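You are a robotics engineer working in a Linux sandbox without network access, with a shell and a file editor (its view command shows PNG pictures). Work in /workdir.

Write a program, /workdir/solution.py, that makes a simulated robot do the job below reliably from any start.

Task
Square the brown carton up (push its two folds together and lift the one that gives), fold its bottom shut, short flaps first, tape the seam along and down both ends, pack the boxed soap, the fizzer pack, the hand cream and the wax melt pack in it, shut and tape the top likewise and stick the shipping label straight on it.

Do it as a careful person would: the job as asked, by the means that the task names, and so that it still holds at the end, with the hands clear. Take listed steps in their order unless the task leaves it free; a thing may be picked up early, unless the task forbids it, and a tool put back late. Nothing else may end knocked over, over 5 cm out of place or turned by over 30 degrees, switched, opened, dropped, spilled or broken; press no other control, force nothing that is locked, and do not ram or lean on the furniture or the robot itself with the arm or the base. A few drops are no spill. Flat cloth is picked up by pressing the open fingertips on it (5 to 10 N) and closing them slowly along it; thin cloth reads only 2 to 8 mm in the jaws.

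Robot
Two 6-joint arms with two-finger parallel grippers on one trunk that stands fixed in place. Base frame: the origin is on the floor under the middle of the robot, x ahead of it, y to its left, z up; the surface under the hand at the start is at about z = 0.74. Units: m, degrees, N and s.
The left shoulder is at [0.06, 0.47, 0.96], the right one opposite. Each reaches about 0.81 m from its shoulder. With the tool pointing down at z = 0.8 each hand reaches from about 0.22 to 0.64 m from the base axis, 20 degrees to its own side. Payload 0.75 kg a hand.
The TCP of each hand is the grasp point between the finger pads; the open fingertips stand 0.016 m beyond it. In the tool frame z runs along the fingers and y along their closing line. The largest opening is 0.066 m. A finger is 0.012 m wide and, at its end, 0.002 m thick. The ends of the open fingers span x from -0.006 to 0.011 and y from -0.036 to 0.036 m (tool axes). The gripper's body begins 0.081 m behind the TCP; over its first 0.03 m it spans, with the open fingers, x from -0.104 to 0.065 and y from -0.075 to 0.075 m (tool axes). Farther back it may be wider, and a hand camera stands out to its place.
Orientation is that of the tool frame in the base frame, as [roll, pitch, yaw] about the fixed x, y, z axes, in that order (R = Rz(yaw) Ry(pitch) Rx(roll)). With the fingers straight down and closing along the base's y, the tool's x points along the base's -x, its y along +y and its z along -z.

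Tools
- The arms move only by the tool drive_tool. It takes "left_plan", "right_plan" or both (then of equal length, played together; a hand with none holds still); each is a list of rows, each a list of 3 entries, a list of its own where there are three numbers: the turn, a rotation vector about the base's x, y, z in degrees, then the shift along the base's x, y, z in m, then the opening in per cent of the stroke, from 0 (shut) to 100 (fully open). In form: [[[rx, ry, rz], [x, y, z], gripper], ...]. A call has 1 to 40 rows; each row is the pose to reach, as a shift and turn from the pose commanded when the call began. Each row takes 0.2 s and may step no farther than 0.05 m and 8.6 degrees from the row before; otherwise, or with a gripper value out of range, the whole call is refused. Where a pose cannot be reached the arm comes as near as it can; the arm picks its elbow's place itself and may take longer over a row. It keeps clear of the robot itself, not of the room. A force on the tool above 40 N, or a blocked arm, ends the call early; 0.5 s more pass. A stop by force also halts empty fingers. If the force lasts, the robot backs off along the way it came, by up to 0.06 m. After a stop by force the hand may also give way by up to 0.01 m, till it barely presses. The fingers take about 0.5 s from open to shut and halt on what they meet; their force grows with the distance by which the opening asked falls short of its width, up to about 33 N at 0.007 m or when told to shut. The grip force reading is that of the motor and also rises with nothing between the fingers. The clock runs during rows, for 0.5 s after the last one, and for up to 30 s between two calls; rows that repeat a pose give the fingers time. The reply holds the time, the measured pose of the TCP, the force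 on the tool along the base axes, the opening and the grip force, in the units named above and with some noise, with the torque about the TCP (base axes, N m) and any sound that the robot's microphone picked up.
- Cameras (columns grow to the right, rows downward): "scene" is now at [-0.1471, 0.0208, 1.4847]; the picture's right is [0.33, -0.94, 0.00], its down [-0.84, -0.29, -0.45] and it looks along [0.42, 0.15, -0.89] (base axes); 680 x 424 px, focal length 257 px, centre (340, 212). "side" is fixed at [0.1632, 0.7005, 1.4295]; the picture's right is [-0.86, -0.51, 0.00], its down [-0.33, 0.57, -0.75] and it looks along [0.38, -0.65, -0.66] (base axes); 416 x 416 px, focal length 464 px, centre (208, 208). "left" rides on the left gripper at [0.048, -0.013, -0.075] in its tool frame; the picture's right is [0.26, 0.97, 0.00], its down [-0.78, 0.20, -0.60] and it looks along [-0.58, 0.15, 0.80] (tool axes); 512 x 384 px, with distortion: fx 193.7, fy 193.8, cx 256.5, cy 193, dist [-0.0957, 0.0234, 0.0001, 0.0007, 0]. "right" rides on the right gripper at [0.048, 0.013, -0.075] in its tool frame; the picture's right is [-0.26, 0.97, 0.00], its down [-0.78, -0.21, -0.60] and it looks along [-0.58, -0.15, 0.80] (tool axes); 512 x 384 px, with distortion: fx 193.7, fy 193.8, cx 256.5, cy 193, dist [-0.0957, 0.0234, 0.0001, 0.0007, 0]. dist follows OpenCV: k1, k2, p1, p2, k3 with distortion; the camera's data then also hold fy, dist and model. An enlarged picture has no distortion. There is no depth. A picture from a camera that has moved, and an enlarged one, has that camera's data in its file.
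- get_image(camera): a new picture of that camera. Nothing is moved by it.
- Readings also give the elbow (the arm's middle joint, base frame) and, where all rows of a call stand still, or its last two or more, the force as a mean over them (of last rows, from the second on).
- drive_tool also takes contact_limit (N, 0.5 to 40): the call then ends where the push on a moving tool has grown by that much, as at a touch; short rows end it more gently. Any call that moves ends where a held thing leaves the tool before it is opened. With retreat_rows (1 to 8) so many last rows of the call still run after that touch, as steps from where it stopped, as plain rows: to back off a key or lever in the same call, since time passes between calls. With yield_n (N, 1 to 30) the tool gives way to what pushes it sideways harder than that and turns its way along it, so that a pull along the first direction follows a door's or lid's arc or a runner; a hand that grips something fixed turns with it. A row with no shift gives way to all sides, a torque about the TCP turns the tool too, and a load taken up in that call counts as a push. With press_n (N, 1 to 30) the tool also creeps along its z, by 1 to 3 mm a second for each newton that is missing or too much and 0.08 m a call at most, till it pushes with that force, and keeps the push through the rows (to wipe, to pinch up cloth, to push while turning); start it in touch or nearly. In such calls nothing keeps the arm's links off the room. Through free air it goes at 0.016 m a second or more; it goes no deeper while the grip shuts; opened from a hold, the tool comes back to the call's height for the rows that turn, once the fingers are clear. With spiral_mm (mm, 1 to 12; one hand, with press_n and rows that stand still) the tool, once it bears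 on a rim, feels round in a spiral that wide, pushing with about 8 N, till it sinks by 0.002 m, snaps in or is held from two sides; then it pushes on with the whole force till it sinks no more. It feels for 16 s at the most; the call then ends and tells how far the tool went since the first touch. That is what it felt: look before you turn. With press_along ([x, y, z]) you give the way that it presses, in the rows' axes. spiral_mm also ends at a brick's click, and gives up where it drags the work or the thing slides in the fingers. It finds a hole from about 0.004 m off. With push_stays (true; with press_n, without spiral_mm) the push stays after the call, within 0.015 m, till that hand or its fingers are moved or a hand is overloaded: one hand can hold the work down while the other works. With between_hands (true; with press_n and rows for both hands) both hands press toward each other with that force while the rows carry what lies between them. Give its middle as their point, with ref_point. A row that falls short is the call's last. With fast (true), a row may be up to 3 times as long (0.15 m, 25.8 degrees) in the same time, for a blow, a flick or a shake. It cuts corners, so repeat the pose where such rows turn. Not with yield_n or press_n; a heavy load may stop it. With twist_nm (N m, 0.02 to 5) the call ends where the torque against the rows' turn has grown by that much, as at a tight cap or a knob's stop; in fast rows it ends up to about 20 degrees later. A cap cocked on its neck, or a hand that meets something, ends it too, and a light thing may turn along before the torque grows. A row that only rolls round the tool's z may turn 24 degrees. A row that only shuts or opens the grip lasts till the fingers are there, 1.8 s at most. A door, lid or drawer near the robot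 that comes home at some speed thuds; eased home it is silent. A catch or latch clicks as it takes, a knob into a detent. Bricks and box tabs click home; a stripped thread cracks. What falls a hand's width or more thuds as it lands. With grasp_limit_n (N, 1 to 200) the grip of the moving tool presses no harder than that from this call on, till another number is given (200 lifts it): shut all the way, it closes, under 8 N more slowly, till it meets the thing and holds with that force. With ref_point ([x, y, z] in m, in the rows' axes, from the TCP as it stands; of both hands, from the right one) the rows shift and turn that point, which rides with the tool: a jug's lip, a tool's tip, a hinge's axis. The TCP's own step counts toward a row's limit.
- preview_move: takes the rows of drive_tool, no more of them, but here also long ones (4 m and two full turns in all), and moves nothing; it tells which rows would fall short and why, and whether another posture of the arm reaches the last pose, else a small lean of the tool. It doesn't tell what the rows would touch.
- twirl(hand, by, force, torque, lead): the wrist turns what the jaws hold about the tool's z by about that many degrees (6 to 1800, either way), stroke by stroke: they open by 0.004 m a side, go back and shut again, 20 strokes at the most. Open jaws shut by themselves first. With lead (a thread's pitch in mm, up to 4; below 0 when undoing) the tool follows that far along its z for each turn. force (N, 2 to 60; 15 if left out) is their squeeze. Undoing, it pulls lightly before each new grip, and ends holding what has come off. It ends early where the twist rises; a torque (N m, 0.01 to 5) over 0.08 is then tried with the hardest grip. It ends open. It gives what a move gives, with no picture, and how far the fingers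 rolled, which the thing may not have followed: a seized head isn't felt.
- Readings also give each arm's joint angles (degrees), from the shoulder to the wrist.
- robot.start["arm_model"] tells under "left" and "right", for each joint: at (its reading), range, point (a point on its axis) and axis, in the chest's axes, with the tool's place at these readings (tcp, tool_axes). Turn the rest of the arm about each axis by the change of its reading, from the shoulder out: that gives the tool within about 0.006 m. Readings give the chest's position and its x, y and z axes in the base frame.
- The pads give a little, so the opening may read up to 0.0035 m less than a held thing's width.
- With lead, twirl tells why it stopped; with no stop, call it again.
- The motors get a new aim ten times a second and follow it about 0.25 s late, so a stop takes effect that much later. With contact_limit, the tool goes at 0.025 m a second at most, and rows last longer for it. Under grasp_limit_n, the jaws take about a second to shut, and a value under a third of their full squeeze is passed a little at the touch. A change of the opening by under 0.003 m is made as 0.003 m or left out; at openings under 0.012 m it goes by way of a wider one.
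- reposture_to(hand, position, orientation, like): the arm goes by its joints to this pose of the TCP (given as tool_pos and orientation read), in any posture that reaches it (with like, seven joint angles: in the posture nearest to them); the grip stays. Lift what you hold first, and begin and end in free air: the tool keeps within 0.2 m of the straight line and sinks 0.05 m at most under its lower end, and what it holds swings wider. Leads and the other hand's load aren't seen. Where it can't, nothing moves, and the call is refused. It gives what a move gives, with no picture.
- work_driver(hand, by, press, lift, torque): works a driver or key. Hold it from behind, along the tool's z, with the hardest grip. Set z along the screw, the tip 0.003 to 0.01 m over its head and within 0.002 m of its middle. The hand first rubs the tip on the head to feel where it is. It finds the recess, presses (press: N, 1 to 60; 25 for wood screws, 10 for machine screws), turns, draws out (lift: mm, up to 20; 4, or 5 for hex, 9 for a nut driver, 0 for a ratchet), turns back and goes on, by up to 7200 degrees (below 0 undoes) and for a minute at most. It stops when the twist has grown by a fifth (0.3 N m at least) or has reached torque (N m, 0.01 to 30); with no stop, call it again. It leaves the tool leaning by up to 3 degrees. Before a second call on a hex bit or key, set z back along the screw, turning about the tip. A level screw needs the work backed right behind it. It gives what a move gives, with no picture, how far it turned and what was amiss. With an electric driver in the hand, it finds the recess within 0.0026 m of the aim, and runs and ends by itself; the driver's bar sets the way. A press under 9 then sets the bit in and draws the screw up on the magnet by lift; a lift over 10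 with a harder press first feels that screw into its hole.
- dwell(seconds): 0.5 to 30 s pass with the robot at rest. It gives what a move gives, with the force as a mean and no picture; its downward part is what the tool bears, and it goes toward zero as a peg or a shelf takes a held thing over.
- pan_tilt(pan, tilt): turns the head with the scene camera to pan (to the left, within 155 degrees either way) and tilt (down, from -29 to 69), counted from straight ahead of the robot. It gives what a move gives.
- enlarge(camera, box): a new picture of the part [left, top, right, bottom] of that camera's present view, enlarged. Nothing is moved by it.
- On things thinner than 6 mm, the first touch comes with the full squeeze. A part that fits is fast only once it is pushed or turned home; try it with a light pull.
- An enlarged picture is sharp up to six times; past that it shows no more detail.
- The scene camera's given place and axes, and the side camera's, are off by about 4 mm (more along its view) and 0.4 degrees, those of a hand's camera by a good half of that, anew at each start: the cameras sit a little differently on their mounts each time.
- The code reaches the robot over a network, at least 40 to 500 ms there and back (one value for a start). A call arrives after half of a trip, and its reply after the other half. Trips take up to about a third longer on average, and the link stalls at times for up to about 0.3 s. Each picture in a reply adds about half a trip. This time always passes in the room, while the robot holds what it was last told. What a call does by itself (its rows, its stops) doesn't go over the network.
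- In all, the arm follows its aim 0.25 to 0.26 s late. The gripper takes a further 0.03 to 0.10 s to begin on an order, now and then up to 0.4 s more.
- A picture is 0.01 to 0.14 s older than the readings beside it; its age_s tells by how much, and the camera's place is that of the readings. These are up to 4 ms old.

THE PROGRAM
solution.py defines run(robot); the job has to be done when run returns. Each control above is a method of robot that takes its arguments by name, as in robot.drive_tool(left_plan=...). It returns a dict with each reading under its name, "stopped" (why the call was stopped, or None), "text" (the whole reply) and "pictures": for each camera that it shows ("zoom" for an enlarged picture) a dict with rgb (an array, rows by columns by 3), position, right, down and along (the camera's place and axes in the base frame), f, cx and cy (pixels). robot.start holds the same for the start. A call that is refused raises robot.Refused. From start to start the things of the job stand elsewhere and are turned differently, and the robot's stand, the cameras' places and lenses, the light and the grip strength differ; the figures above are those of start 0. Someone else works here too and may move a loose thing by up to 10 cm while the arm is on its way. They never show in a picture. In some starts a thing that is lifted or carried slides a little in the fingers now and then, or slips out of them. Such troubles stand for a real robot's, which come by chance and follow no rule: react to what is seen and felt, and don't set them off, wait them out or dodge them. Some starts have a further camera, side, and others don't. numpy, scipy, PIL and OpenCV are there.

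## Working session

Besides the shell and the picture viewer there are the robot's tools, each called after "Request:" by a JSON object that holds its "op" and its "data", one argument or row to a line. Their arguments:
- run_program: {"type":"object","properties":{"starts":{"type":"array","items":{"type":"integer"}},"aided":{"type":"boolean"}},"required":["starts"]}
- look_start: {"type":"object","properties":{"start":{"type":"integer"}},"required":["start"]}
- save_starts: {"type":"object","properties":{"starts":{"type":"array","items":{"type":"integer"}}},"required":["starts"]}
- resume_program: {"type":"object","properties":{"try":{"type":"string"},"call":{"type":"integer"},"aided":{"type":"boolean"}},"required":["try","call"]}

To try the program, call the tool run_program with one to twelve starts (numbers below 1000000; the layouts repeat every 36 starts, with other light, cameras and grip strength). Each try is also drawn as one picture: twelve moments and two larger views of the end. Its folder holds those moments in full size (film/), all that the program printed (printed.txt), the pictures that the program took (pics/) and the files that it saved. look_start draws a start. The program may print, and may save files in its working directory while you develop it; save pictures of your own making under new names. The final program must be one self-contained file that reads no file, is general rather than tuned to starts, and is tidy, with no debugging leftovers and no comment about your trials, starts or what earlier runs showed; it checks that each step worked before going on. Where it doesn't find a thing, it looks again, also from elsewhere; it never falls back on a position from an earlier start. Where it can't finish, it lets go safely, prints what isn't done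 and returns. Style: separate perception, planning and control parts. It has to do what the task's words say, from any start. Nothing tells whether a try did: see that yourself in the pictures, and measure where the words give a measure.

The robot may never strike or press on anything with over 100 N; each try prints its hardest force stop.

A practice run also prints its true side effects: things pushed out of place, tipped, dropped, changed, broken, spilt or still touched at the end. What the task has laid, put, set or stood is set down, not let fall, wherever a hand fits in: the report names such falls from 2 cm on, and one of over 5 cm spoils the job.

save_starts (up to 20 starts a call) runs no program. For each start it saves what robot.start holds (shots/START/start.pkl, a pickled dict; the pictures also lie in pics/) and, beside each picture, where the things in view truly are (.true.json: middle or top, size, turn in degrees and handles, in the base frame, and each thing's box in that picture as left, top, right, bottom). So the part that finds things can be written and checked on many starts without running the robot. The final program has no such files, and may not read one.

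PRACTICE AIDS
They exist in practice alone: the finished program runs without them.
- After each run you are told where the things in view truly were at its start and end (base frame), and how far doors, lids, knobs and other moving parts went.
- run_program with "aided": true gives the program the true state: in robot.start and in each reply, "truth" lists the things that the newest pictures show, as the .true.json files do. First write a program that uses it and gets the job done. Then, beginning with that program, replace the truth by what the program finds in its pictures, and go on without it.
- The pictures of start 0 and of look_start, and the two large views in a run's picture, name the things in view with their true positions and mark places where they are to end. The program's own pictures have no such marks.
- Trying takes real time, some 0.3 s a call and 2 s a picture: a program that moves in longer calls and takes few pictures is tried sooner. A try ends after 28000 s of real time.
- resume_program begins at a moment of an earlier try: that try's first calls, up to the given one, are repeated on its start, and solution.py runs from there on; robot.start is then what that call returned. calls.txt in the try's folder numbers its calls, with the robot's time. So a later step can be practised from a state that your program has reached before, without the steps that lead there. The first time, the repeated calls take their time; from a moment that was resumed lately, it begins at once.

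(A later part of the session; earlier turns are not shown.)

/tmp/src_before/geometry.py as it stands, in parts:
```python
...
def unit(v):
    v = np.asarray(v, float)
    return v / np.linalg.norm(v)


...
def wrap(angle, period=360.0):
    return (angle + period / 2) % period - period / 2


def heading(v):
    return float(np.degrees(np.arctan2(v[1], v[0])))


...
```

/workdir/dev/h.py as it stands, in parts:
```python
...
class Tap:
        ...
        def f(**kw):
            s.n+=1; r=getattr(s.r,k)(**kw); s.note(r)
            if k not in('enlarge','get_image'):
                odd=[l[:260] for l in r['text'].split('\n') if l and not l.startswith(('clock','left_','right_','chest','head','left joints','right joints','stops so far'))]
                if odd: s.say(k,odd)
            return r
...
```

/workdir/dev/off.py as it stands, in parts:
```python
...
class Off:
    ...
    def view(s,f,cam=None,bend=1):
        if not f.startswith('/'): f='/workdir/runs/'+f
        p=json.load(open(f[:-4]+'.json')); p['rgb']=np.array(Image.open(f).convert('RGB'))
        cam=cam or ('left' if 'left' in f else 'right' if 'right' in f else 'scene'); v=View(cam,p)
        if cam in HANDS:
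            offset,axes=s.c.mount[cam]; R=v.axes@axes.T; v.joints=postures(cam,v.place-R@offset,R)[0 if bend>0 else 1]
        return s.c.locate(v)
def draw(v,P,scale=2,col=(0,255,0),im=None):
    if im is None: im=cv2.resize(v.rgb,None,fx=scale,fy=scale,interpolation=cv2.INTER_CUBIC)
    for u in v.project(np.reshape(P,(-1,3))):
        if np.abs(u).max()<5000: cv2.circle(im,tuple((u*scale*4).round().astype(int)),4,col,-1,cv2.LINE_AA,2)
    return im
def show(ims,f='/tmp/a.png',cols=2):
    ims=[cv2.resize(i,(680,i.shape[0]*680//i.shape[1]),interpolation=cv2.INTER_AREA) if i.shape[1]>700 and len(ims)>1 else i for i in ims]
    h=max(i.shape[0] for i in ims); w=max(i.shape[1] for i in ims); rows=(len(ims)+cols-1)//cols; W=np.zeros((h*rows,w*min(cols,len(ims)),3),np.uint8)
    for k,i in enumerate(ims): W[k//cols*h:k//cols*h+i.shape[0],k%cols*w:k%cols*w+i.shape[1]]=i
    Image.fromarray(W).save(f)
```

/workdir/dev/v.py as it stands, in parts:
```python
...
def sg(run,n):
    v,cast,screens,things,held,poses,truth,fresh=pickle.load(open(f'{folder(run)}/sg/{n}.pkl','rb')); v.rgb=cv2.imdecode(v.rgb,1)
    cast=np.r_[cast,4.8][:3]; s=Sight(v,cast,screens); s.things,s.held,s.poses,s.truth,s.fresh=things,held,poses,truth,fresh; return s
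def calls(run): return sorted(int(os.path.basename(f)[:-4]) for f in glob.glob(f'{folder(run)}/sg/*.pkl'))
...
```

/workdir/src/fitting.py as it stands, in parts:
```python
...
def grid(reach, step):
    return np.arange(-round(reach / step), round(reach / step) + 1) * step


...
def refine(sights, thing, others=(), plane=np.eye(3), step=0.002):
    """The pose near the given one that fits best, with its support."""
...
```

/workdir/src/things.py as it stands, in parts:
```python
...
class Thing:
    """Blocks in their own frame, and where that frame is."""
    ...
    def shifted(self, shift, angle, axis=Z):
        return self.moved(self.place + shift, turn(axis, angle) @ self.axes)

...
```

View /tmp/a.png

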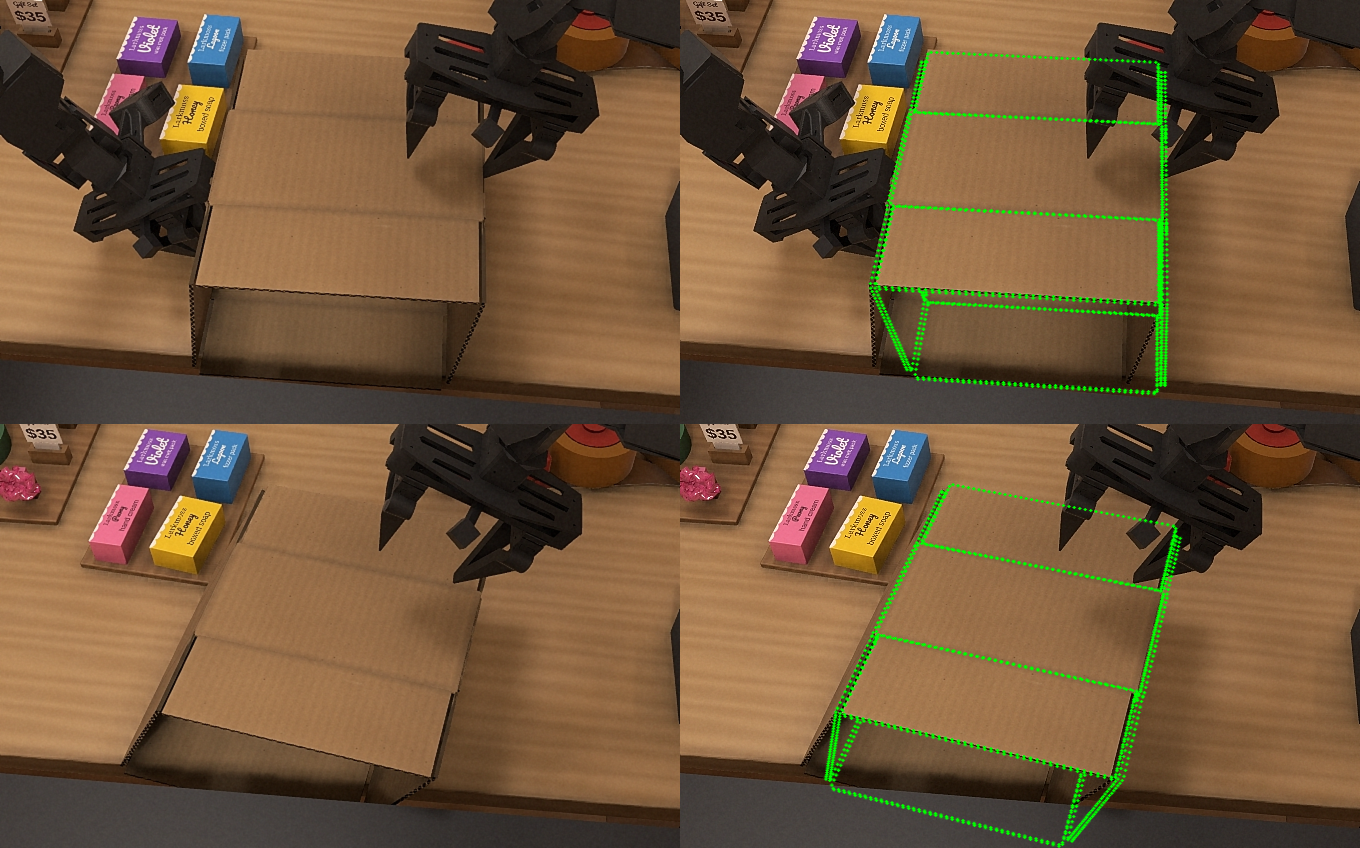

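```bash
cd /workdir && for d in runs/09[0-9]_* runs/100_*; do [ -f $d/trace.log ] && grep -E '^\[[0-9]+\] R p[^|]*push\[0,0,-[34]\] F[^|L]*\|' $d/trace.log | cut -d'|' -f1 | awk -v d=$(basename $d) '{print d,$0}' | grep -B1 'push\[0,0,-3\]' | grep -v '^--' | paste - - | awk '{print $1,$2,$4,$5,$7,$8,"->",$12,$13,$16}'; done | awk '{split($3,a,/[][,]/); r=sqrt((a[2]-60)^2+(a[3]+470)^2); printf "%s r=%d\n",$0,r}' | tail -50
```

```text
097_start4 [552] p[651.4,-27.2,807.7] lag[1.6,-0.6,4.3] F[-6,-4,5] w49 -> p[651.5,-27.2,807.3] lag[1.6,-0.6,4.6] w0 r=738
097_start4 [575] p[666.8,-42.1,807.5] lag[-1.4,2.3,4.4] F[-5,-3,5] w49 -> p[665.2,-40.1,807.2] lag[0.2,0.4,4.7] w27 r=742
097_start4 [577] p[665.2,-40.1,807.2] lag[0.2,0.4,4.7] F[-8,-4,3] w27 -> p[666.0,-40.0,807.1] lag[-0.6,0.3,0.1] w27 r=742
097_start4 [594] p[663.7,-51.2,809.9] lag[1.4,0.1,2.0] F[2,1,2] w49 -> p[663.4,-51.5,809.1] lag[1.6,0.4,2.8] w0 r=734
097_start4 [637] p[674.0,-62.8,807.4] lag[1.6,2.0,4.5] F[-6,-1,4] w49 -> p[673.8,-61.1,807.5] lag[1.8,0.3,4.4] w0 r=736
097_start5 [176] p[590.9,-214.4,809.6] lag[1.2,0.7,2.9] F[0,-1,7] w50 -> p[590.8,-214.4,809.6] lag[1.4,0.8,2.8] w27 r=589
097_start5 [178] p[590.8,-214.4,809.6] lag[1.4,0.8,2.8] F[-3,-2,5] w27 -> p[591.3,-214.1,809.6] lag[0.9,0.4,0.1] w27 r=589
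097_start5 [457] p[595.0,-41.4,808.8] lag[-1.0,2.1,3.7] F[-5,-4,8] w50 -> p[594.4,-41.1,808.9] lag[-0.3,1.7,3.5] w27 r=685
097_start5 [459] p[594.4,-41.1,808.9] lag[-0.3,1.7,3.5] F[-3,-4,7] w27 -> p[595.1,-39.8,808.7] lag[-1.1,0.5,0.3] w27 r=685
097_start5 [521] p[623.5,-22.2,808.7] lag[1.6,-0.9,3.7] F[-3,-3,5] w50 -> p[624.0,-22.1,808.7] lag[1.1,-1.0,3.7] w27 r=719
097_start5 [523] p[624.0,-21.8,808.7] lag[1.1,-1.3,3.7] F[0,-1,3] w27 -> p[624.0,-21.8,808.7] lag[1.1,-1.3,0.0] w27 r=720
098_start4 [478] p[600.7,-6.6,807.9] lag[0.9,1.3,4.0] F[0,0,2] w50 -> p[600.7,-6.2,807.8] lag[0.9,0.9,4.1] w32 r=712
099_start4 [480] p[603.4,-2.2,807.4] lag[2.4,-0.4,4.5] F[-5,-5,6] w50 -> p[603.7,-2.5,807.3] lag[2.0,-0.1,4.6] w27 r=717
099_start4 [482] p[603.7,-2.4,807.3] lag[2.0,-0.2,4.6] F[-3,-4,5] w27 -> p[604.2,-1.7,807.3] lag[1.6,-0.9,-0.0] w27 r=717
099_start4 [494] p[598.4,-55.7,808.0] lag[2.0,0.1,3.9] F[-2,-3,5] w49 -> p[599.0,-56.4,808.2] lag[1.5,0.8,3.7] w27 r=679
099_start4 [496] p[599.6,-55.8,808.2] lag[0.9,0.2,3.7] F[-4,-4,5] w27 -> p[599.6,-55.5,808.1] lag[0.8,-0.1,0.1] w27 r=680
099_start4 [508] p[606.6,2.3,807.4] lag[1.6,0.7,4.5] F[-6,-5,5] w49 -> p[607.4,3.2,807.1] lag[0.7,-0.2,4.8] w27 r=722
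099_start4 [510] p[607.5,3.4,807.1] lag[0.7,-0.3,4.9] F[-2,-2,2] w27 -> p[607.8,3.8,807.5] lag[0.4,-0.8,-0.4] w27 r=723
099_start4 [522] p[601.7,-53.1,807.9] lag[1.4,1.0,4.0] F[-2,-2,3] w49 -> p[601.8,-52.9,807.9] lag[1.4,0.8,4.0] w27 r=683
099_start4 [524] p[601.8,-52.8,807.9] lag[1.4,0.7,4.0] F[-4,-4,5] w27 -> p[602.3,-52.6,808.0] lag[0.8,0.5,-0.1] w27 r=683
099_start4 [537] p[600.8,-2.1,807.6] lag[1.5,0.8,4.3] F[-4,-2,3] w49 -> p[601.1,-2.2,807.7] lag[1.2,0.9,4.2] w28 r=715
099_start4 [539] p[601.1,-2.1,807.6] lag[1.2,0.8,4.3] F[-4,-4,2] w28 -> p[601.6,-1.5,807.5] lag[0.8,0.2,0.1] w28 r=715
099_start4 [550] p[599.8,-3.7,807.7] lag[2.7,0.1,4.2] F[-6,-3,4] w50 -> p[601.0,-4.9,807.5] lag[1.5,1.3,4.4] w0 r=713
099_start4 [559] p[609.9,5.5,807.5] lag[1.9,0.3,4.4] F[-4,-2,4] w49 -> p[610.8,4.6,807.5] lag[1.1,1.2,4.4] w0 r=726
099_start4 [571] p[632.6,23.0,860.8] lag[-5.9,-3.1,-48.3] F[0,1,1] w50 -> p[632.7,23.2,858.5] lag[-5.9,-3.3,-46.0] w0 r=755
099_start4 [583] p[630.3,26.4,864.3] lag[-3.0,-6.0,-51.8] F[-3,-3,1] w50 -> p[630.8,27.2,865.3] lag[-3.5,-6.8,-52.8] w0 r=756
099_start4 [592] p[636.0,26.2,840.0] lag[-3.4,-1.4,-28.1] F[-3,-2,1] w50 -> p[635.6,27.3,840.3] lag[-3.0,-2.4,-28.4] w0 r=760
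099_start4 [604] p[634.4,27.5,832.2] lag[-1.8,-3.2,-20.3] F[-6,-4,1] w49 -> p[634.7,28.1,833.1] lag[-2.1,-3.9,-21.2] w0 r=759
099_start4 [614] p[622.3,16.5,807.5] lag[1.9,-0.2,4.4] F[-3,-2,3] w50 -> p[623.9,16.0,809.8] lag[0.3,0.3,2.2] w0 r=743
099_start4 [624] p[634.7,26.8,836.0] lag[-2.7,-2.4,-24.1] F[-9,-6,0] w49 -> p[635.7,27.2,837.7] lag[-3.7,-2.8,-25.8] w0 r=759
100_start10 [166] p[667.9,-180.5,808.2] lag[-0.4,-0.5,-0.5] F[-1,0,4] w49 -> p[667.7,-181.0,808.3] lag[-0.3,0.0,-0.6] w27 r=673
100_start10 [168] p[667.7,-181.0,808.2] lag[-0.3,0.0,-0.5] F[-4,-2,5] w27 -> p[667.7,-181.0,808.2] lag[-0.3,0.0,-0.1] w27 r=672
100_start10 [409] p[627.6,-17.5,807.9] lag[1.3,-2.7,-0.2] F[-3,-3,6] w50 -> p[628.9,-19.1,807.7] lag[-0.1,-1.2,-0.0] w27 r=725
100_start10 [411] p[629.0,-19.0,807.7] lag[-0.2,-1.3,0.0] F[-3,-4,5] w27 -> p[629.0,-19.0,807.7] lag[-0.2,-1.3,0.0] w27 r=726
100_start10 [476] p[656.8,-50.4,807.6] lag[-1.8,0.4,0.1] F[-3,-3,6] w50 -> p[656.9,-50.4,807.6] lag[-1.9,0.4,0.1] w27 r=729
100_start10 [478] p[657.0,-50.4,807.6] lag[-2.0,0.4,0.1] F[-6,-5,5] w27 -> p[657.0,-50.4,807.6] lag[-2.0,0.4,0.0] w27 r=729
100_start4 [150] p[594.1,-137.4,809.2] lag[0.1,0.4,-1.6] F[-3,-2,6] w49 -> p[594.0,-136.7,809.1] lag[0.2,-0.3,-1.4] w27 r=629
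100_start4 [152] p[594.0,-136.7,809.1] lag[0.2,-0.3,-1.4] F[-4,-2,6] w27 -> p[593.7,-136.7,809.0] lag[0.5,-0.3,0.1] w27 r=629
100_start4 [403] p[602.9,-22.9,808.5] lag[-0.8,-1.3,-0.8] F[-5,-5,6] w50 -> p[603.4,-22.8,808.6] lag[-1.3,-1.4,-0.9] w27 r=703
100_start4 [405] p[603.5,-22.8,808.6] lag[-1.4,-1.4,-0.9] F[-4,-3,6] w27 -> p[603.4,-23.0,808.5] lag[-1.3,-1.3,0.0] w27 r=703
100_start4 [472] p[629.3,-23.9,808.3] lag[0.4,-1.6,-0.6] F[-1,-2,6] w50 -> p[630.4,-24.5,808.3] lag[-0.8,-1.0,-0.6] w27 r=723
100_start4 [474] p[630.5,-24.4,808.2] lag[-0.9,-1.1,-0.5] F[-4,-3,6] w27 -> p[630.1,-24.7,808.2] lag[-0.4,-0.8,-0.1] w27 r=723
100_start9 [166] p[737.7,-157.1,812.6] lag[-0.0,-1.1,-4.9] F[-9,-3,6] w50 -> p[737.5,-153.3,813.8] lag[0.2,-4.8,-6.1] w0 r=746
100_start9 [181] p[733.6,-163.2,812.4] lag[-1.9,1.3,-4.7] F[0,-1,8] w49 -> p[732.4,-159.2,814.0] lag[-0.7,-2.8,-6.3] w0 r=740
100_start9 [196] p[732.7,-168.3,812.1] lag[-4.6,-0.1,-4.4] F[-5,-1,9] w49 -> p[731.3,-163.4,813.2] lag[-3.2,-4.9,-5.5] w0 r=737
100_start9 [212] p[730.1,-181.1,812.5] lag[-2.6,2.0,-4.8] F[-7,-2,7] w49 -> p[729.4,-176.6,813.7] lag[-2.0,-2.5,-6.0] w0 r=729
100_start9 [226] p[725.1,-181.2,813.1] lag[-1.6,-1.4,-5.4] F[-7,-2,7] w49 -> p[725.0,-177.8,813.5] lag[-1.5,-4.7,-5.9] w0 r=725
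100_start9 [243] p[720.0,-185.4,813.0] lag[-1.3,-1.4,-5.3] F[-6,-3,8] w49 -> p[719.6,-182.5,813.6] lag[-0.9,-4.3,-5.9] w0 r=718
100_start9 [257] p[714.3,-192.1,812.3] lag[-1.0,-0.3,-4.6] F[-7,-2,8] w49 -> p[713.9,-188.4,814.3] lag[-0.7,-4.0,-6.6] w0 r=710
100_start9 [271] p[712.6,-196.0,812.2] lag[-1.1,-1.9,-4.5] F[-2,0,7] w49 -> p[712.0,-192.6,813.4] lag[-0.5,-5.4,-5.7] w0 r=707
```

```bash
cd /workdir && dev/p <<'E'
R='100_start9'
print([c for c in calls(R) if 160<c<215])
ims=[]
for n in (164,165,194,195):
    s=sg(R,n); print(n,s.view.camera,fmt(s.things['gun']), 'tilt',np.degrees(np.arccos(-s.poses['right'][1][2,2])))
    ims.append(draw(s.view,np.zeros((1,3))))
show(ims,cols=2)
E
```

```text
[161, 164, 165, 174, 175, 176, 179, 180, 189, 190, 191, 194, 195, 204, 205, 206, 207, 210, 211]
164 scene (0.738,-0.158,0.769 y-70.6) tilt 52.93999591006017
165 right (0.738,-0.158,0.769 y-70.6) tilt 52.93999591006017
194 scene (0.729,-0.168,0.769 y-71.7) tilt 53.12131639486199
195 right (0.729,-0.168,0.769 y-71.7) tilt 53.12131639486199
```

View /tmp/a.png

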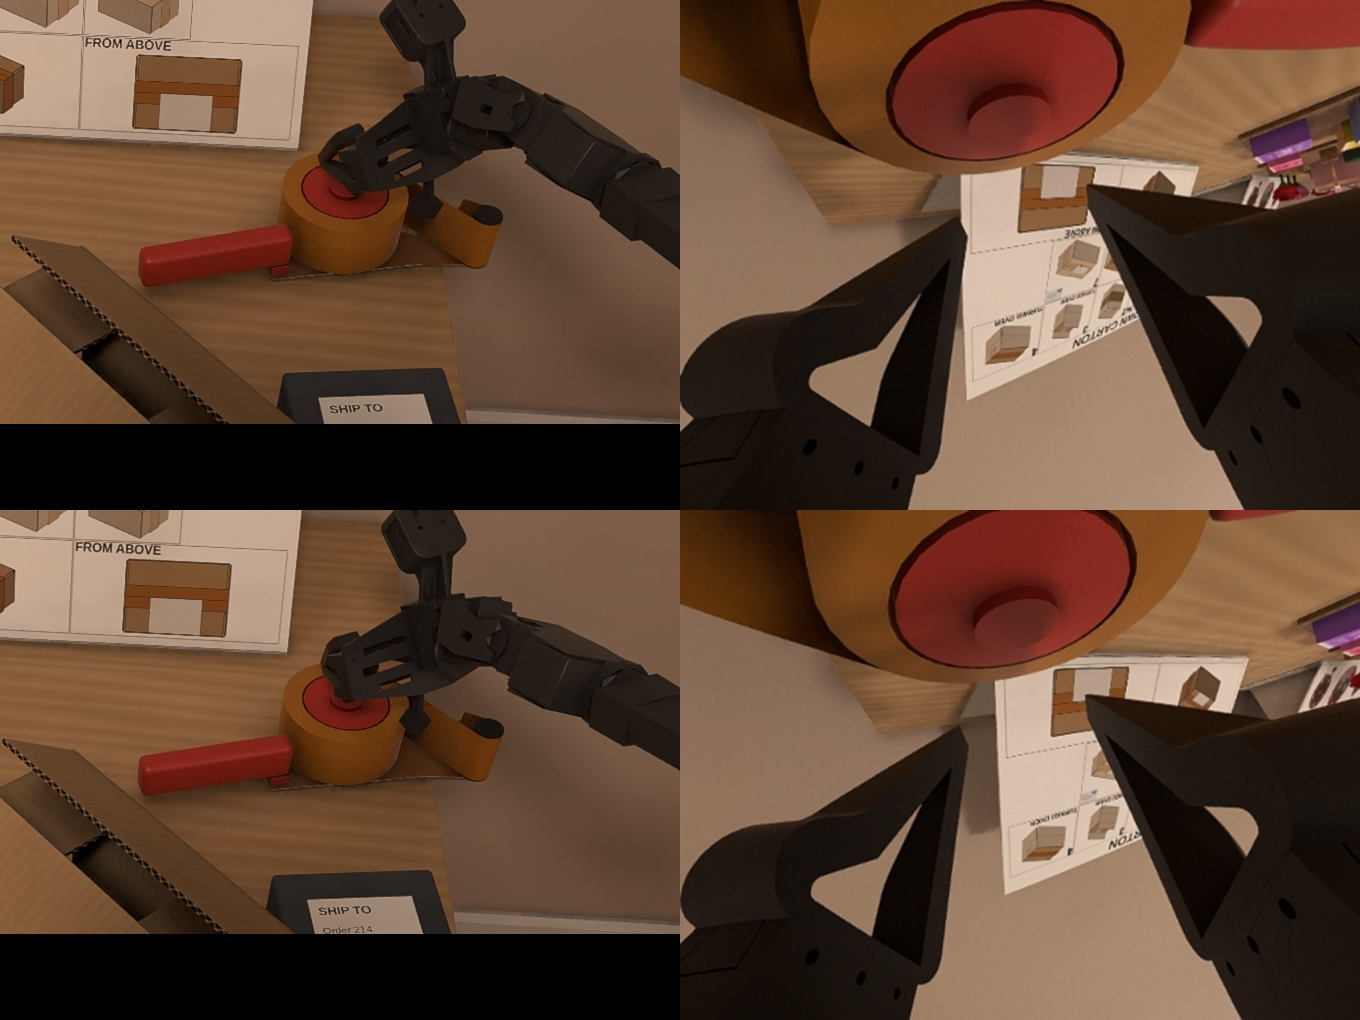

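```bash
cd /workdir && for d in runs/08[1-9]_* runs/09[0-7]_*; do [ -f $d/trace.log ] && grep -E '^\[[0-9]+\] R p[^|]*push\[0,0,-[34]\] F[^|L]*\|' $d/trace.log | cut -d'|' -f1 | awk -v d=$(basename $d) '{print d,$0}' | grep -A1 -E 'w(49|50)' | grep -v '^--' | paste - - | awk '{print $1,$2,$4,$5,$7,"->",$12,$16}'; done | awk '{split($3,a,/[][,]/); r=sqrt((a[2]-60)^2+(a[3]+470)^2); if (r>715) printf "%s r=%d\n",$0,r}' | tail -30
dev/p <<'E'
from planning import *
import re
for R,ns in (('100_start9',(165,180,195,211,225,256,270)),('100_start10',(408,475)),('100_start4',(471,)),('097_start0',None),('092_start9',None)):
    C=calls(R)
    if ns is None: ns=[c for c in C if sg(R,c).view.camera=='right' and c>100 and abs(sg(R,c).poses['right'][0][2]-.84)<.01 and sg(R,c).poses['right'][0][0]>.6]
    for n in ns:
        s=sg(R,n); p,Rr=s.poses['right']; g=s.things['gun']
        cam=(p+Rr@np.array([0.065,0.013,-0.07])-g.place)@g.axes
        print(R,n,fmt(g),'tilt %.0f'%np.degrees(np.arccos(-Rr[2,2])),'bearing %.0f'%wrap(heading(Rr[:,2])-g.yaw),'cam',(cam*1000).round(),'roll %.1f'%np.degrees(np.arcsin(Rr[2,1])))
E
```

```text
081_start1 [194] p[661.7,-80.7,812.4] lag[1.0,0.2,-0.0] F[-3,-3,4] -> p[661.5,-80.2,812.7] w28 r=716
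082_start1 [184] p[663.6,-81.7,811.6] lag[-0.1,1.9,0.8] F[-1,-1,4] -> p[662.5,-80.0,811.7] w28 r=717
082_start1 [458] p[608.9,0.2,811.3] lag[-0.5,1.8,1.2] F[-3,-3,6] -> p[608.0,1.6,811.4] w27 r=722
086_start9 [167] p[720.8,-124.4,812.9] lag[-0.4,1.2,-1.0] F[-5,-3,6] -> p[720.2,-122.9,813.0] w27 r=745
087_start0 [144] p[670.1,-55.6,808.7] lag[-1.7,-2.1,3.2] F[-6,-4,5] -> p[670.8,-56.0,808.8] w27 r=737
087_start9 [162] p[734.0,-161.1,812.5] lag[-1.3,1.1,-0.6] F[0,0,6] -> p[733.1,-158.2,812.4] w27 r=741
087_start9 [253] p[576.8,37.7,812.9] lag[-3.0,-0.6,-0.4] F[-6,-6,6] -> p[573.3,41.6,813.0] w27 r=724
090_start9 [166] p[736.3,-161.7,814.4] lag[-4.5,0.5,-2.5] F[-7,-2,8] -> p[734.5,-155.1,816.8] w0 r=743
090_start9 [182] p[724.7,-167.3,814.4] lag[-0.1,-1.7,-2.5] F[-6,-1,8] -> p[724.1,-166.0,814.4] w27 r=730
090_start9 [199] p[651.1,-65.7,814.9] lag[0.1,-1.3,-2.4] F[-3,-1,7] -> p[650.1,-64.5,815.0] w27 r=716
090_start9 [211] p[626.7,-25.1,814.6] lag[1.5,-1.7,-2.2] F[-4,-2,7] -> p[626.0,-24.0,814.8] w27 r=720
091_start19 [414] p[584.6,20.0,811.8] lag[-0.7,-1.1,0.1] F[-5,-4,7] -> p[584.9,20.4,812.1] w27 r=717
091_start7 [471] p[587.3,17.8,812.9] lag[-0.5,-1.9,-1.0] F[-4,-2,7] -> p[586.7,19.4,812.8] w27 r=718
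092_start8 [465] p[605.0,-1.7,813.5] lag[-0.3,-0.9,-1.1] F[-4,-3,8] -> p[604.9,-1.4,813.5] w27 r=718
092_start9 [179] p[733.7,-161.7,814.7] lag[-2.4,0.5,-2.2] F[-3,-2,7] -> p[733.8,-157.1,816.6] w0 r=740
092_start9 [193] p[722.3,-169.4,814.3] lag[0.0,-1.9,-2.4] F[-6,-1,8] -> p[722.0,-167.2,814.1] w27 r=727
092_start9 [565] p[611.4,12.8,813.6] lag[-0.6,-1.2,-1.7] F[-4,-4,7] -> p[610.6,14.0,813.5] w27 r=732
097_start0 [167] p[667.2,-59.4,808.7] lag[2.5,-1.0,3.2] F[-7,-4,6] -> p[668.7,-60.0,808.9] w27 r=732
097_start3 [385] p[601.9,-2.7,812.0] lag[1.5,0.2,0.4] F[-3,-3,6] -> p[602.4,-3.0,812.0] w27 r=715
097_start3 [455] p[630.1,-26.9,812.0] lag[1.6,-0.7,0.5] F[-4,-3,4] -> p[630.6,-26.7,812.0] w27 r=722
097_start4 [494] p[607.3,-6.4,807.9] lag[2.7,-0.1,4.0] F[-4,-4,4] -> p[608.3,-7.1,807.9] w0 r=717
097_start4 [508] p[622.9,2.2,807.5] lag[0.8,-0.0,4.5] F[-5,-6,5] -> p[624.0,2.4,807.1] w0 r=734
097_start4 [529] p[638.3,-14.1,807.4] lag[2.1,0.1,4.5] F[-5,-4,5] -> p[639.2,-14.7,807.3] w0 r=736
097_start4 [552] p[651.4,-27.2,807.7] lag[1.6,-0.6,4.3] F[-6,-4,5] -> p[651.5,-27.2,807.3] w0 r=738
097_start4 [575] p[666.8,-42.1,807.5] lag[-1.4,2.3,4.4] F[-5,-3,5] -> p[665.2,-40.1,807.2] w27 r=742
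097_start4 [594] p[663.7,-51.2,809.9] lag[1.4,0.1,2.0] F[2,1,2] -> p[663.4,-51.5,809.1] w0 r=734
097_start4 [637] p[674.0,-62.8,807.4] lag[1.6,2.0,4.5] F[-6,-1,4] -> p[673.8,-61.1,807.5] w0 r=736
097_start5 [521] p[623.5,-22.2,808.7] lag[1.6,-0.9,3.7] F[-3,-3,5] -> p[624.0,-22.1,808.7] w27 r=719
100_start9 165 (0.738,-0.158,0.769 y-70.6) tilt 53 bearing 110 cam [ 19. -95.  61.] roll -0.2
100_start9 180 (0.733,-0.162,0.769 y-71.3) tilt 53 bearing 115 cam [ 30. -92.  58.] roll -0.1
100_start9 195 (0.729,-0.168,0.769 y-71.7) tilt 53 bearing 103 cam [ 10. -94.  59.] roll 0.1
100_start9 211 (0.728,-0.179,0.769 y-74.6) tilt 53 bearing 105 cam [ 15. -95.  58.] roll 0.1
100_start9 225 (0.723,-0.183,0.769 y-74.8) tilt 47 bearing 106 cam [ 12. -96.  71.] roll 0.0
100_start9 256 (0.714,-0.192,0.769 y-77.0) tilt 53 bearing 128 cam [ 49. -85.  61.] roll -0.2
100_start9 270 (0.712,-0.197,0.769 y-77.4) tilt 53 bearing 128 cam [ 48. -83.  61.] roll -0.0
100_start10 408 (0.629,-0.020,0.769 y-67.8) tilt 53 bearing 99 cam [ -1. -98.  60.] roll 0.4
100_start10 475 (0.656,-0.050,0.769 y-57.4) tilt 53 bearing 84 cam [-20. -93.  60.] roll -0.1
100_start4 471 (0.629,-0.026,0.769 y-67.4) tilt 47 bearing 105 cam [ 11. -93.  68.] roll -0.1
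097_start0 166 (0.674,-0.057,0.769 y-95.6) tilt 53 bearing 131 cam [ 57. -87.  65.] roll 0.2
097_start0 177 (0.605,0.005,0.769 y-71.6) tilt 53 bearing 131 cam [ 56. -86.  67.] roll 0.0
097_start0 472 (0.675,-0.056,0.769 y-95.4) tilt 52 bearing 132 cam [ 60. -87.  63.] roll 0.3
092_start9 178 (0.735,-0.159,0.769 y-70.6) tilt 47 bearing 100 cam [   6. -100.   73.] roll 0.0
092_start9 192 (0.726,-0.167,0.769 y-73.6) tilt 53 bearing 117 cam [ 33. -96.  65.] roll -0.1
092_start9 564 (0.615,0.016,0.769 y-77.4) tilt 53 bearing 118 cam [ 35. -95.  65.] roll -0.1
```

```bash
cd /workdir && cat > dev/kn.py <<'E'
from v import *
import re
def events():
    out=[]
    for d in sorted(glob.glob('/workdir/runs/*')):
        R=os.path.basename(d)
        if R[:3]<'086' or not os.path.exists(d+'/trace.log') or R[:3] in('098','099'): continue
        L=[l for l in open(d+'/trace.log')]
        for a,b in zip(L,L[1:]):
            m=re.match(r'\[(\d+)\] R p\[(.*?)\] lag\[(.*?)\] push\[0,0,-4\] F\S+ w(49|50) ',a); k=re.match(r'\[(\d+)\] R p\[(.*?)\] lag\S+ push\[0,0,-3\] F\S+ w(\d+)',b)
            if m and k:
                n=max(c for c in calls(R) if c<int(m[1]))
                out.append((R,n,np.array(eval(m[2]))/1000,np.array(eval(k[2]))/1000,int(k[3])))
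    return out
def fit_roll(s,tool):
    roll=Thing(ROLL,tool.place,tool.axes); ray=tool.place-s.view.place
    fits=[refine([s],roll.shifted(ray*dz/ray[2],0),[]) for dz in grid(0.009,0.0015)]
    return max(fits,key=lambda f:f[1])
if __name__=='__main__':
  for R,n,p,p2,w in events():
    s=sg(R,n)
    if s.view.camera!='right': continue
    g=s.things['gun']; Rr=s.poses['right'][1]; u=unit(Rr[:,2]*[1,1,0]); v=np.cross(Z,u)
    r,sup=fit_roll(s,g); F=np.column_stack([u,v,Z])
    print(R,n,'tilt %.0f'%np.degrees(np.arccos(-Rr[2,2])),'old',((p-g.place)@F*1000).round(1),'new',((p-r.place)@F*1000).round(1),'%.2f'%sup,'w',w,'shift',((p2-p)@F*1000).round(1)[:2])
E
cd dev && time python kn.py 2>&1 | cut -c1-150
```

```text
086_start2 155 tilt 47 old [-3.9  0.1 43.6] new [-1.7 -2.1 40.6] 0.85 w 27 shift [0.6 1.6]
086_start2 440 tilt 47 old [-3.7 -0.5 43.2] new [-3.9 -1.9 41.7] 0.90 w 27 shift [-0.2  1.1]
086_start9 166 tilt 53 old [-6.7 -1.1 43.9] new [-2.9 -3.  40.9] 0.89 w 27 shift [0.1 1.6]
087_start0 143 tilt 53 old [-3.6  0.7 39.7] new [-5.4  2.3 41.2] 0.83 w 27 shift [ 0.3 -0.7]
087_start3 140 tilt 47 old [-4.8 -0.6 42.5] new [-1.7 -2.6 41. ] 0.90 w 27 shift [-0.3  0.9]
087_start5 145 tilt 47 old [-6.3 -0.2 42. ] new [-6.3  0.6 42. ] 0.86 w 27 shift [0.3 0. ]
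087_start9 161 tilt 53 old [-5.8 -1.8 43.5] new [-3.6 -6.2 40.5] 0.91 w 27 shift [1.1 2.8]
090_start6 181 tilt 47 old [-2.1 -1.7 42.9] new [-0.6 -3.  41.4] 0.91 w 27 shift [0.4 1.1]
090_start9 165 tilt 53 old [-2.6 -3.6 45.4] new [-0.6 -7.8 40.9] 0.92 w 0 shift [2.8 6.3]
090_start9 181 tilt 53 old [-5.2  1.4 45.4] new [-2.7 -2.9 40.9] 0.88 w 27 shift [0.2 1.4]
090_start9 198 tilt 47 old [-3.2  0.8 45.9] new [-1.2 -3.  41.4] 0.95 w 27 shift [-0.1  1.6]
090_start9 210 tilt 47 old [-4.4  2.1 45.6] new [-1.8 -2.1 41.1] 0.96 w 27 shift [0.1 1.3]
091_start19 142 tilt 53 old [-7.4 -2.7 42.9] new [-5.9 -4.7 39.9] 0.86 w 27 shift [1.3 1.8]
091_start19 413 tilt 53 old [-4.5  0.1 42.8] new [-5.5 -1.5 41.3] 0.88 w 27 shift [ 0.5 -0.1]
091_start7 143 tilt 53 old [-7.2 -1.3 43.8] new [-6.8 -4.5 40.8] 0.84 w 27 shift [1.2 1.1]
091_start7 470 tilt 53 old [-4.2  0.5 43.9] new [-5.4 -1.7 40.9] 0.81 w 27 shift [1.1 1.3]
092_start6 160 tilt 47 old [-2.9 -0.5 43. ] new [-1.4 -0.7 41.5] 0.89 w 27 shift [-0.  -0.3]
092_start8 164 tilt 47 old [-4.5 -0.4 44.5] new [-2.2 -2.2 41.5] 0.91 w 27 shift [0.4 0.5]
092_start8 464 tilt 47 old [-3.4  1.2 44.5] new [-1.7 -0.8 41.5] 0.89 w 27 shift [0.1 0.3]
092_start9 178 tilt 47 old [-2.3 -1.4 45.7] new [ 1.7 -5.5 39.7] 0.90 w 0 shift [2.4 4. ]
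092_start9 192 tilt 53 old [-4.7  1.2 45.3] new [-1.  -3.5 39.3] 0.83 w 27 shift [1.3 1.8]
092_start9 564 tilt 53 old [-4.9  0.5 44.6] new [-2.2 -3.9 40.1] 0.93 w 27 shift [0.2 1.4]
097_start0 166 tilt 53 old [-7.4  2.1 39.7] new [-9.2  2.3 41.2] 0.89 w 27 shift [ 0.9 -1.4]
097_start0 461 tilt 53 old [-7.3  1.6 40.2] new [-8.8  2.  41.7] 0.96 w 27 shift [-0.2 -0.8]
097_start3 144 tilt 47 old [-5.2 -0.7 42.7] new [-2.5 -1.8 41.2] 0.91 w 27 shift [0.4 0.8]
097_start3 384 tilt 47 old [-5.6  0.7 43. ] new [-2.9 -0.7 41.5] 0.95 w 27 shift [ 0.3 -0.5]
097_start3 454 tilt 48 old [-5.4  1.8 43. ] new [-2.6  0.1 41.5] 0.96 w 27 shift [ 0.5 -0.2]
097_start4 163 tilt 53 old [-7.   0.8 39.3] new [-9.6  0.8 40.8] 0.80 w 27 shift [ 0.5 -0. ]
097_start4 477 tilt 53 old [-6.3  0.9 38.9] new [-8.7  1.9 40.4] 0.88 w 27 shift [ 0.3 -0.6]
097_start4 493 tilt 53 old [-8.7  0.9 38.9] new [-11.3   2.   40.4] 0.89 w 0 shift [ 0.6 -1.1]
097_start4 507 tilt 53 old [-6.4  0.4 38.5] new [-9.7  1.2 41.5] 0.91 w 0 shift [ 1.  -0.5]
097_start4 528 tilt 53 old [-7.7  0.9 38.4] new [-10.9   1.2  41.4] 0.92 w 0 shift [ 0.3 -1. ]
097_start4 551 tilt 53 old [-6.9  0.5 38.7] new [-11.3   0.6  41.7] 0.90 w 0 shift [ 0.1 -0.1]
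097_start4 574 tilt 53 old [-6.1 -4.5 38.5] new [-10.5  -4.1  41.5] 0.88 w 27 shift [-0.1  2.6]
097_start4 593 tilt 53 old [-7.4 -0.7 40.9] new [-11.5  -0.4  43.9] 0.89 w 0 shift [-0.4 -0.1]
097_start5 175 tilt 46 old [-5.6  0.4 40.6] new [-6.   0.6 42.1] 0.89 w 27 shift [-0.1  0.1]
097_start5 456 tilt 47 old [-4.6 -1.8 39.8] new [-4.7 -0.7 41.3] 0.88 w 27 shift [-0.4  0.5]
097_start5 520 tilt 47 old [-5.   1.7 39.7] new [-5.6  2.4 42.7] 0.93 w 27 shift [ 0.5 -0.2]
100_start10 165 tilt 53 old [-0.1  0.5 39.2] new [-1.6  1.9 40.7] 0.81 w 27 shift [-0.2 -0.5]
100_start10 408 tilt 53 old [-0.   3.4 38.9] new [-2.7  4.8 41.9] 0.92 w 27 shift [ 0.3 -2. ]
100_start10 475 tilt 53 old [ 0.7 -1.1 38.6] new [-2.6  0.4 41.6] 0.80 w 27 shift [ 0.1 -0. ]
100_start4 149 tilt 47 old [ 0.8 -0.4 40.2] new [-0.9  0.4 41.7] 0.87 w 27 shift [0.1 0.7]
100_start4 402 tilt 47 old [ 2.4  0.5 39.5] new [ 1.3  1.8 41. ] 0.89 w 27 shift [ 0.5 -0.2]
100_start4 471 tilt 47 old [ 1.6  1.5 39.3] new [ 0.3  2.6 40.8] 0.85 w 27 shift [ 0.5 -1.1]
100_start9 165 tilt 53 old [ 0.4  1.2 43.6] new [ 4.7 -3.8 40.6] 0.86 w 0 shift [2.3 3.1]
100_start9 180 tilt 53 old [-0.2 -1.7 43.4] new [ 3.4 -7.  40.4] 0.85 w 0 shift [1.9 3.7]
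100_start9 195 tilt 53 old [ 3.4 -2.3 43.1] new [ 8.1 -6.4 40.1] 0.88 w 0 shift [1.3 4.9]
100_start9 211 tilt 53 old [ 0.7 -3.1 43.5] new [ 5.2 -7.8 40.5] 0.86 w 0 shift [1.7 4.2]
100_start9 225 tilt 47 old [ 2.7  0.8 44.1] new [ 7.5 -3.7 41.1] 0.95 w 0 shift [1.7 3. ]
100_start9 242 tilt 47 old [ 2.8  0.8 44. ] new [ 7.3 -3.8 41. ] 0.88 w 0 shift [1.1 2.7]
100_start9 256 tilt 53 old [ 0.4 -0.2 43.3] new [ 3.1 -6.7 40.3] 0.87 w 0 shift [2.6 2.7]
100_start9 270 tilt 53 old [ 1.5  0.5 43.2] new [ 4.5 -5.3 40.2] 0.88 w 0 shift [2.3 2.6]
real	0m27.695s
user	0m27.715s
sys	0m0.091s
```

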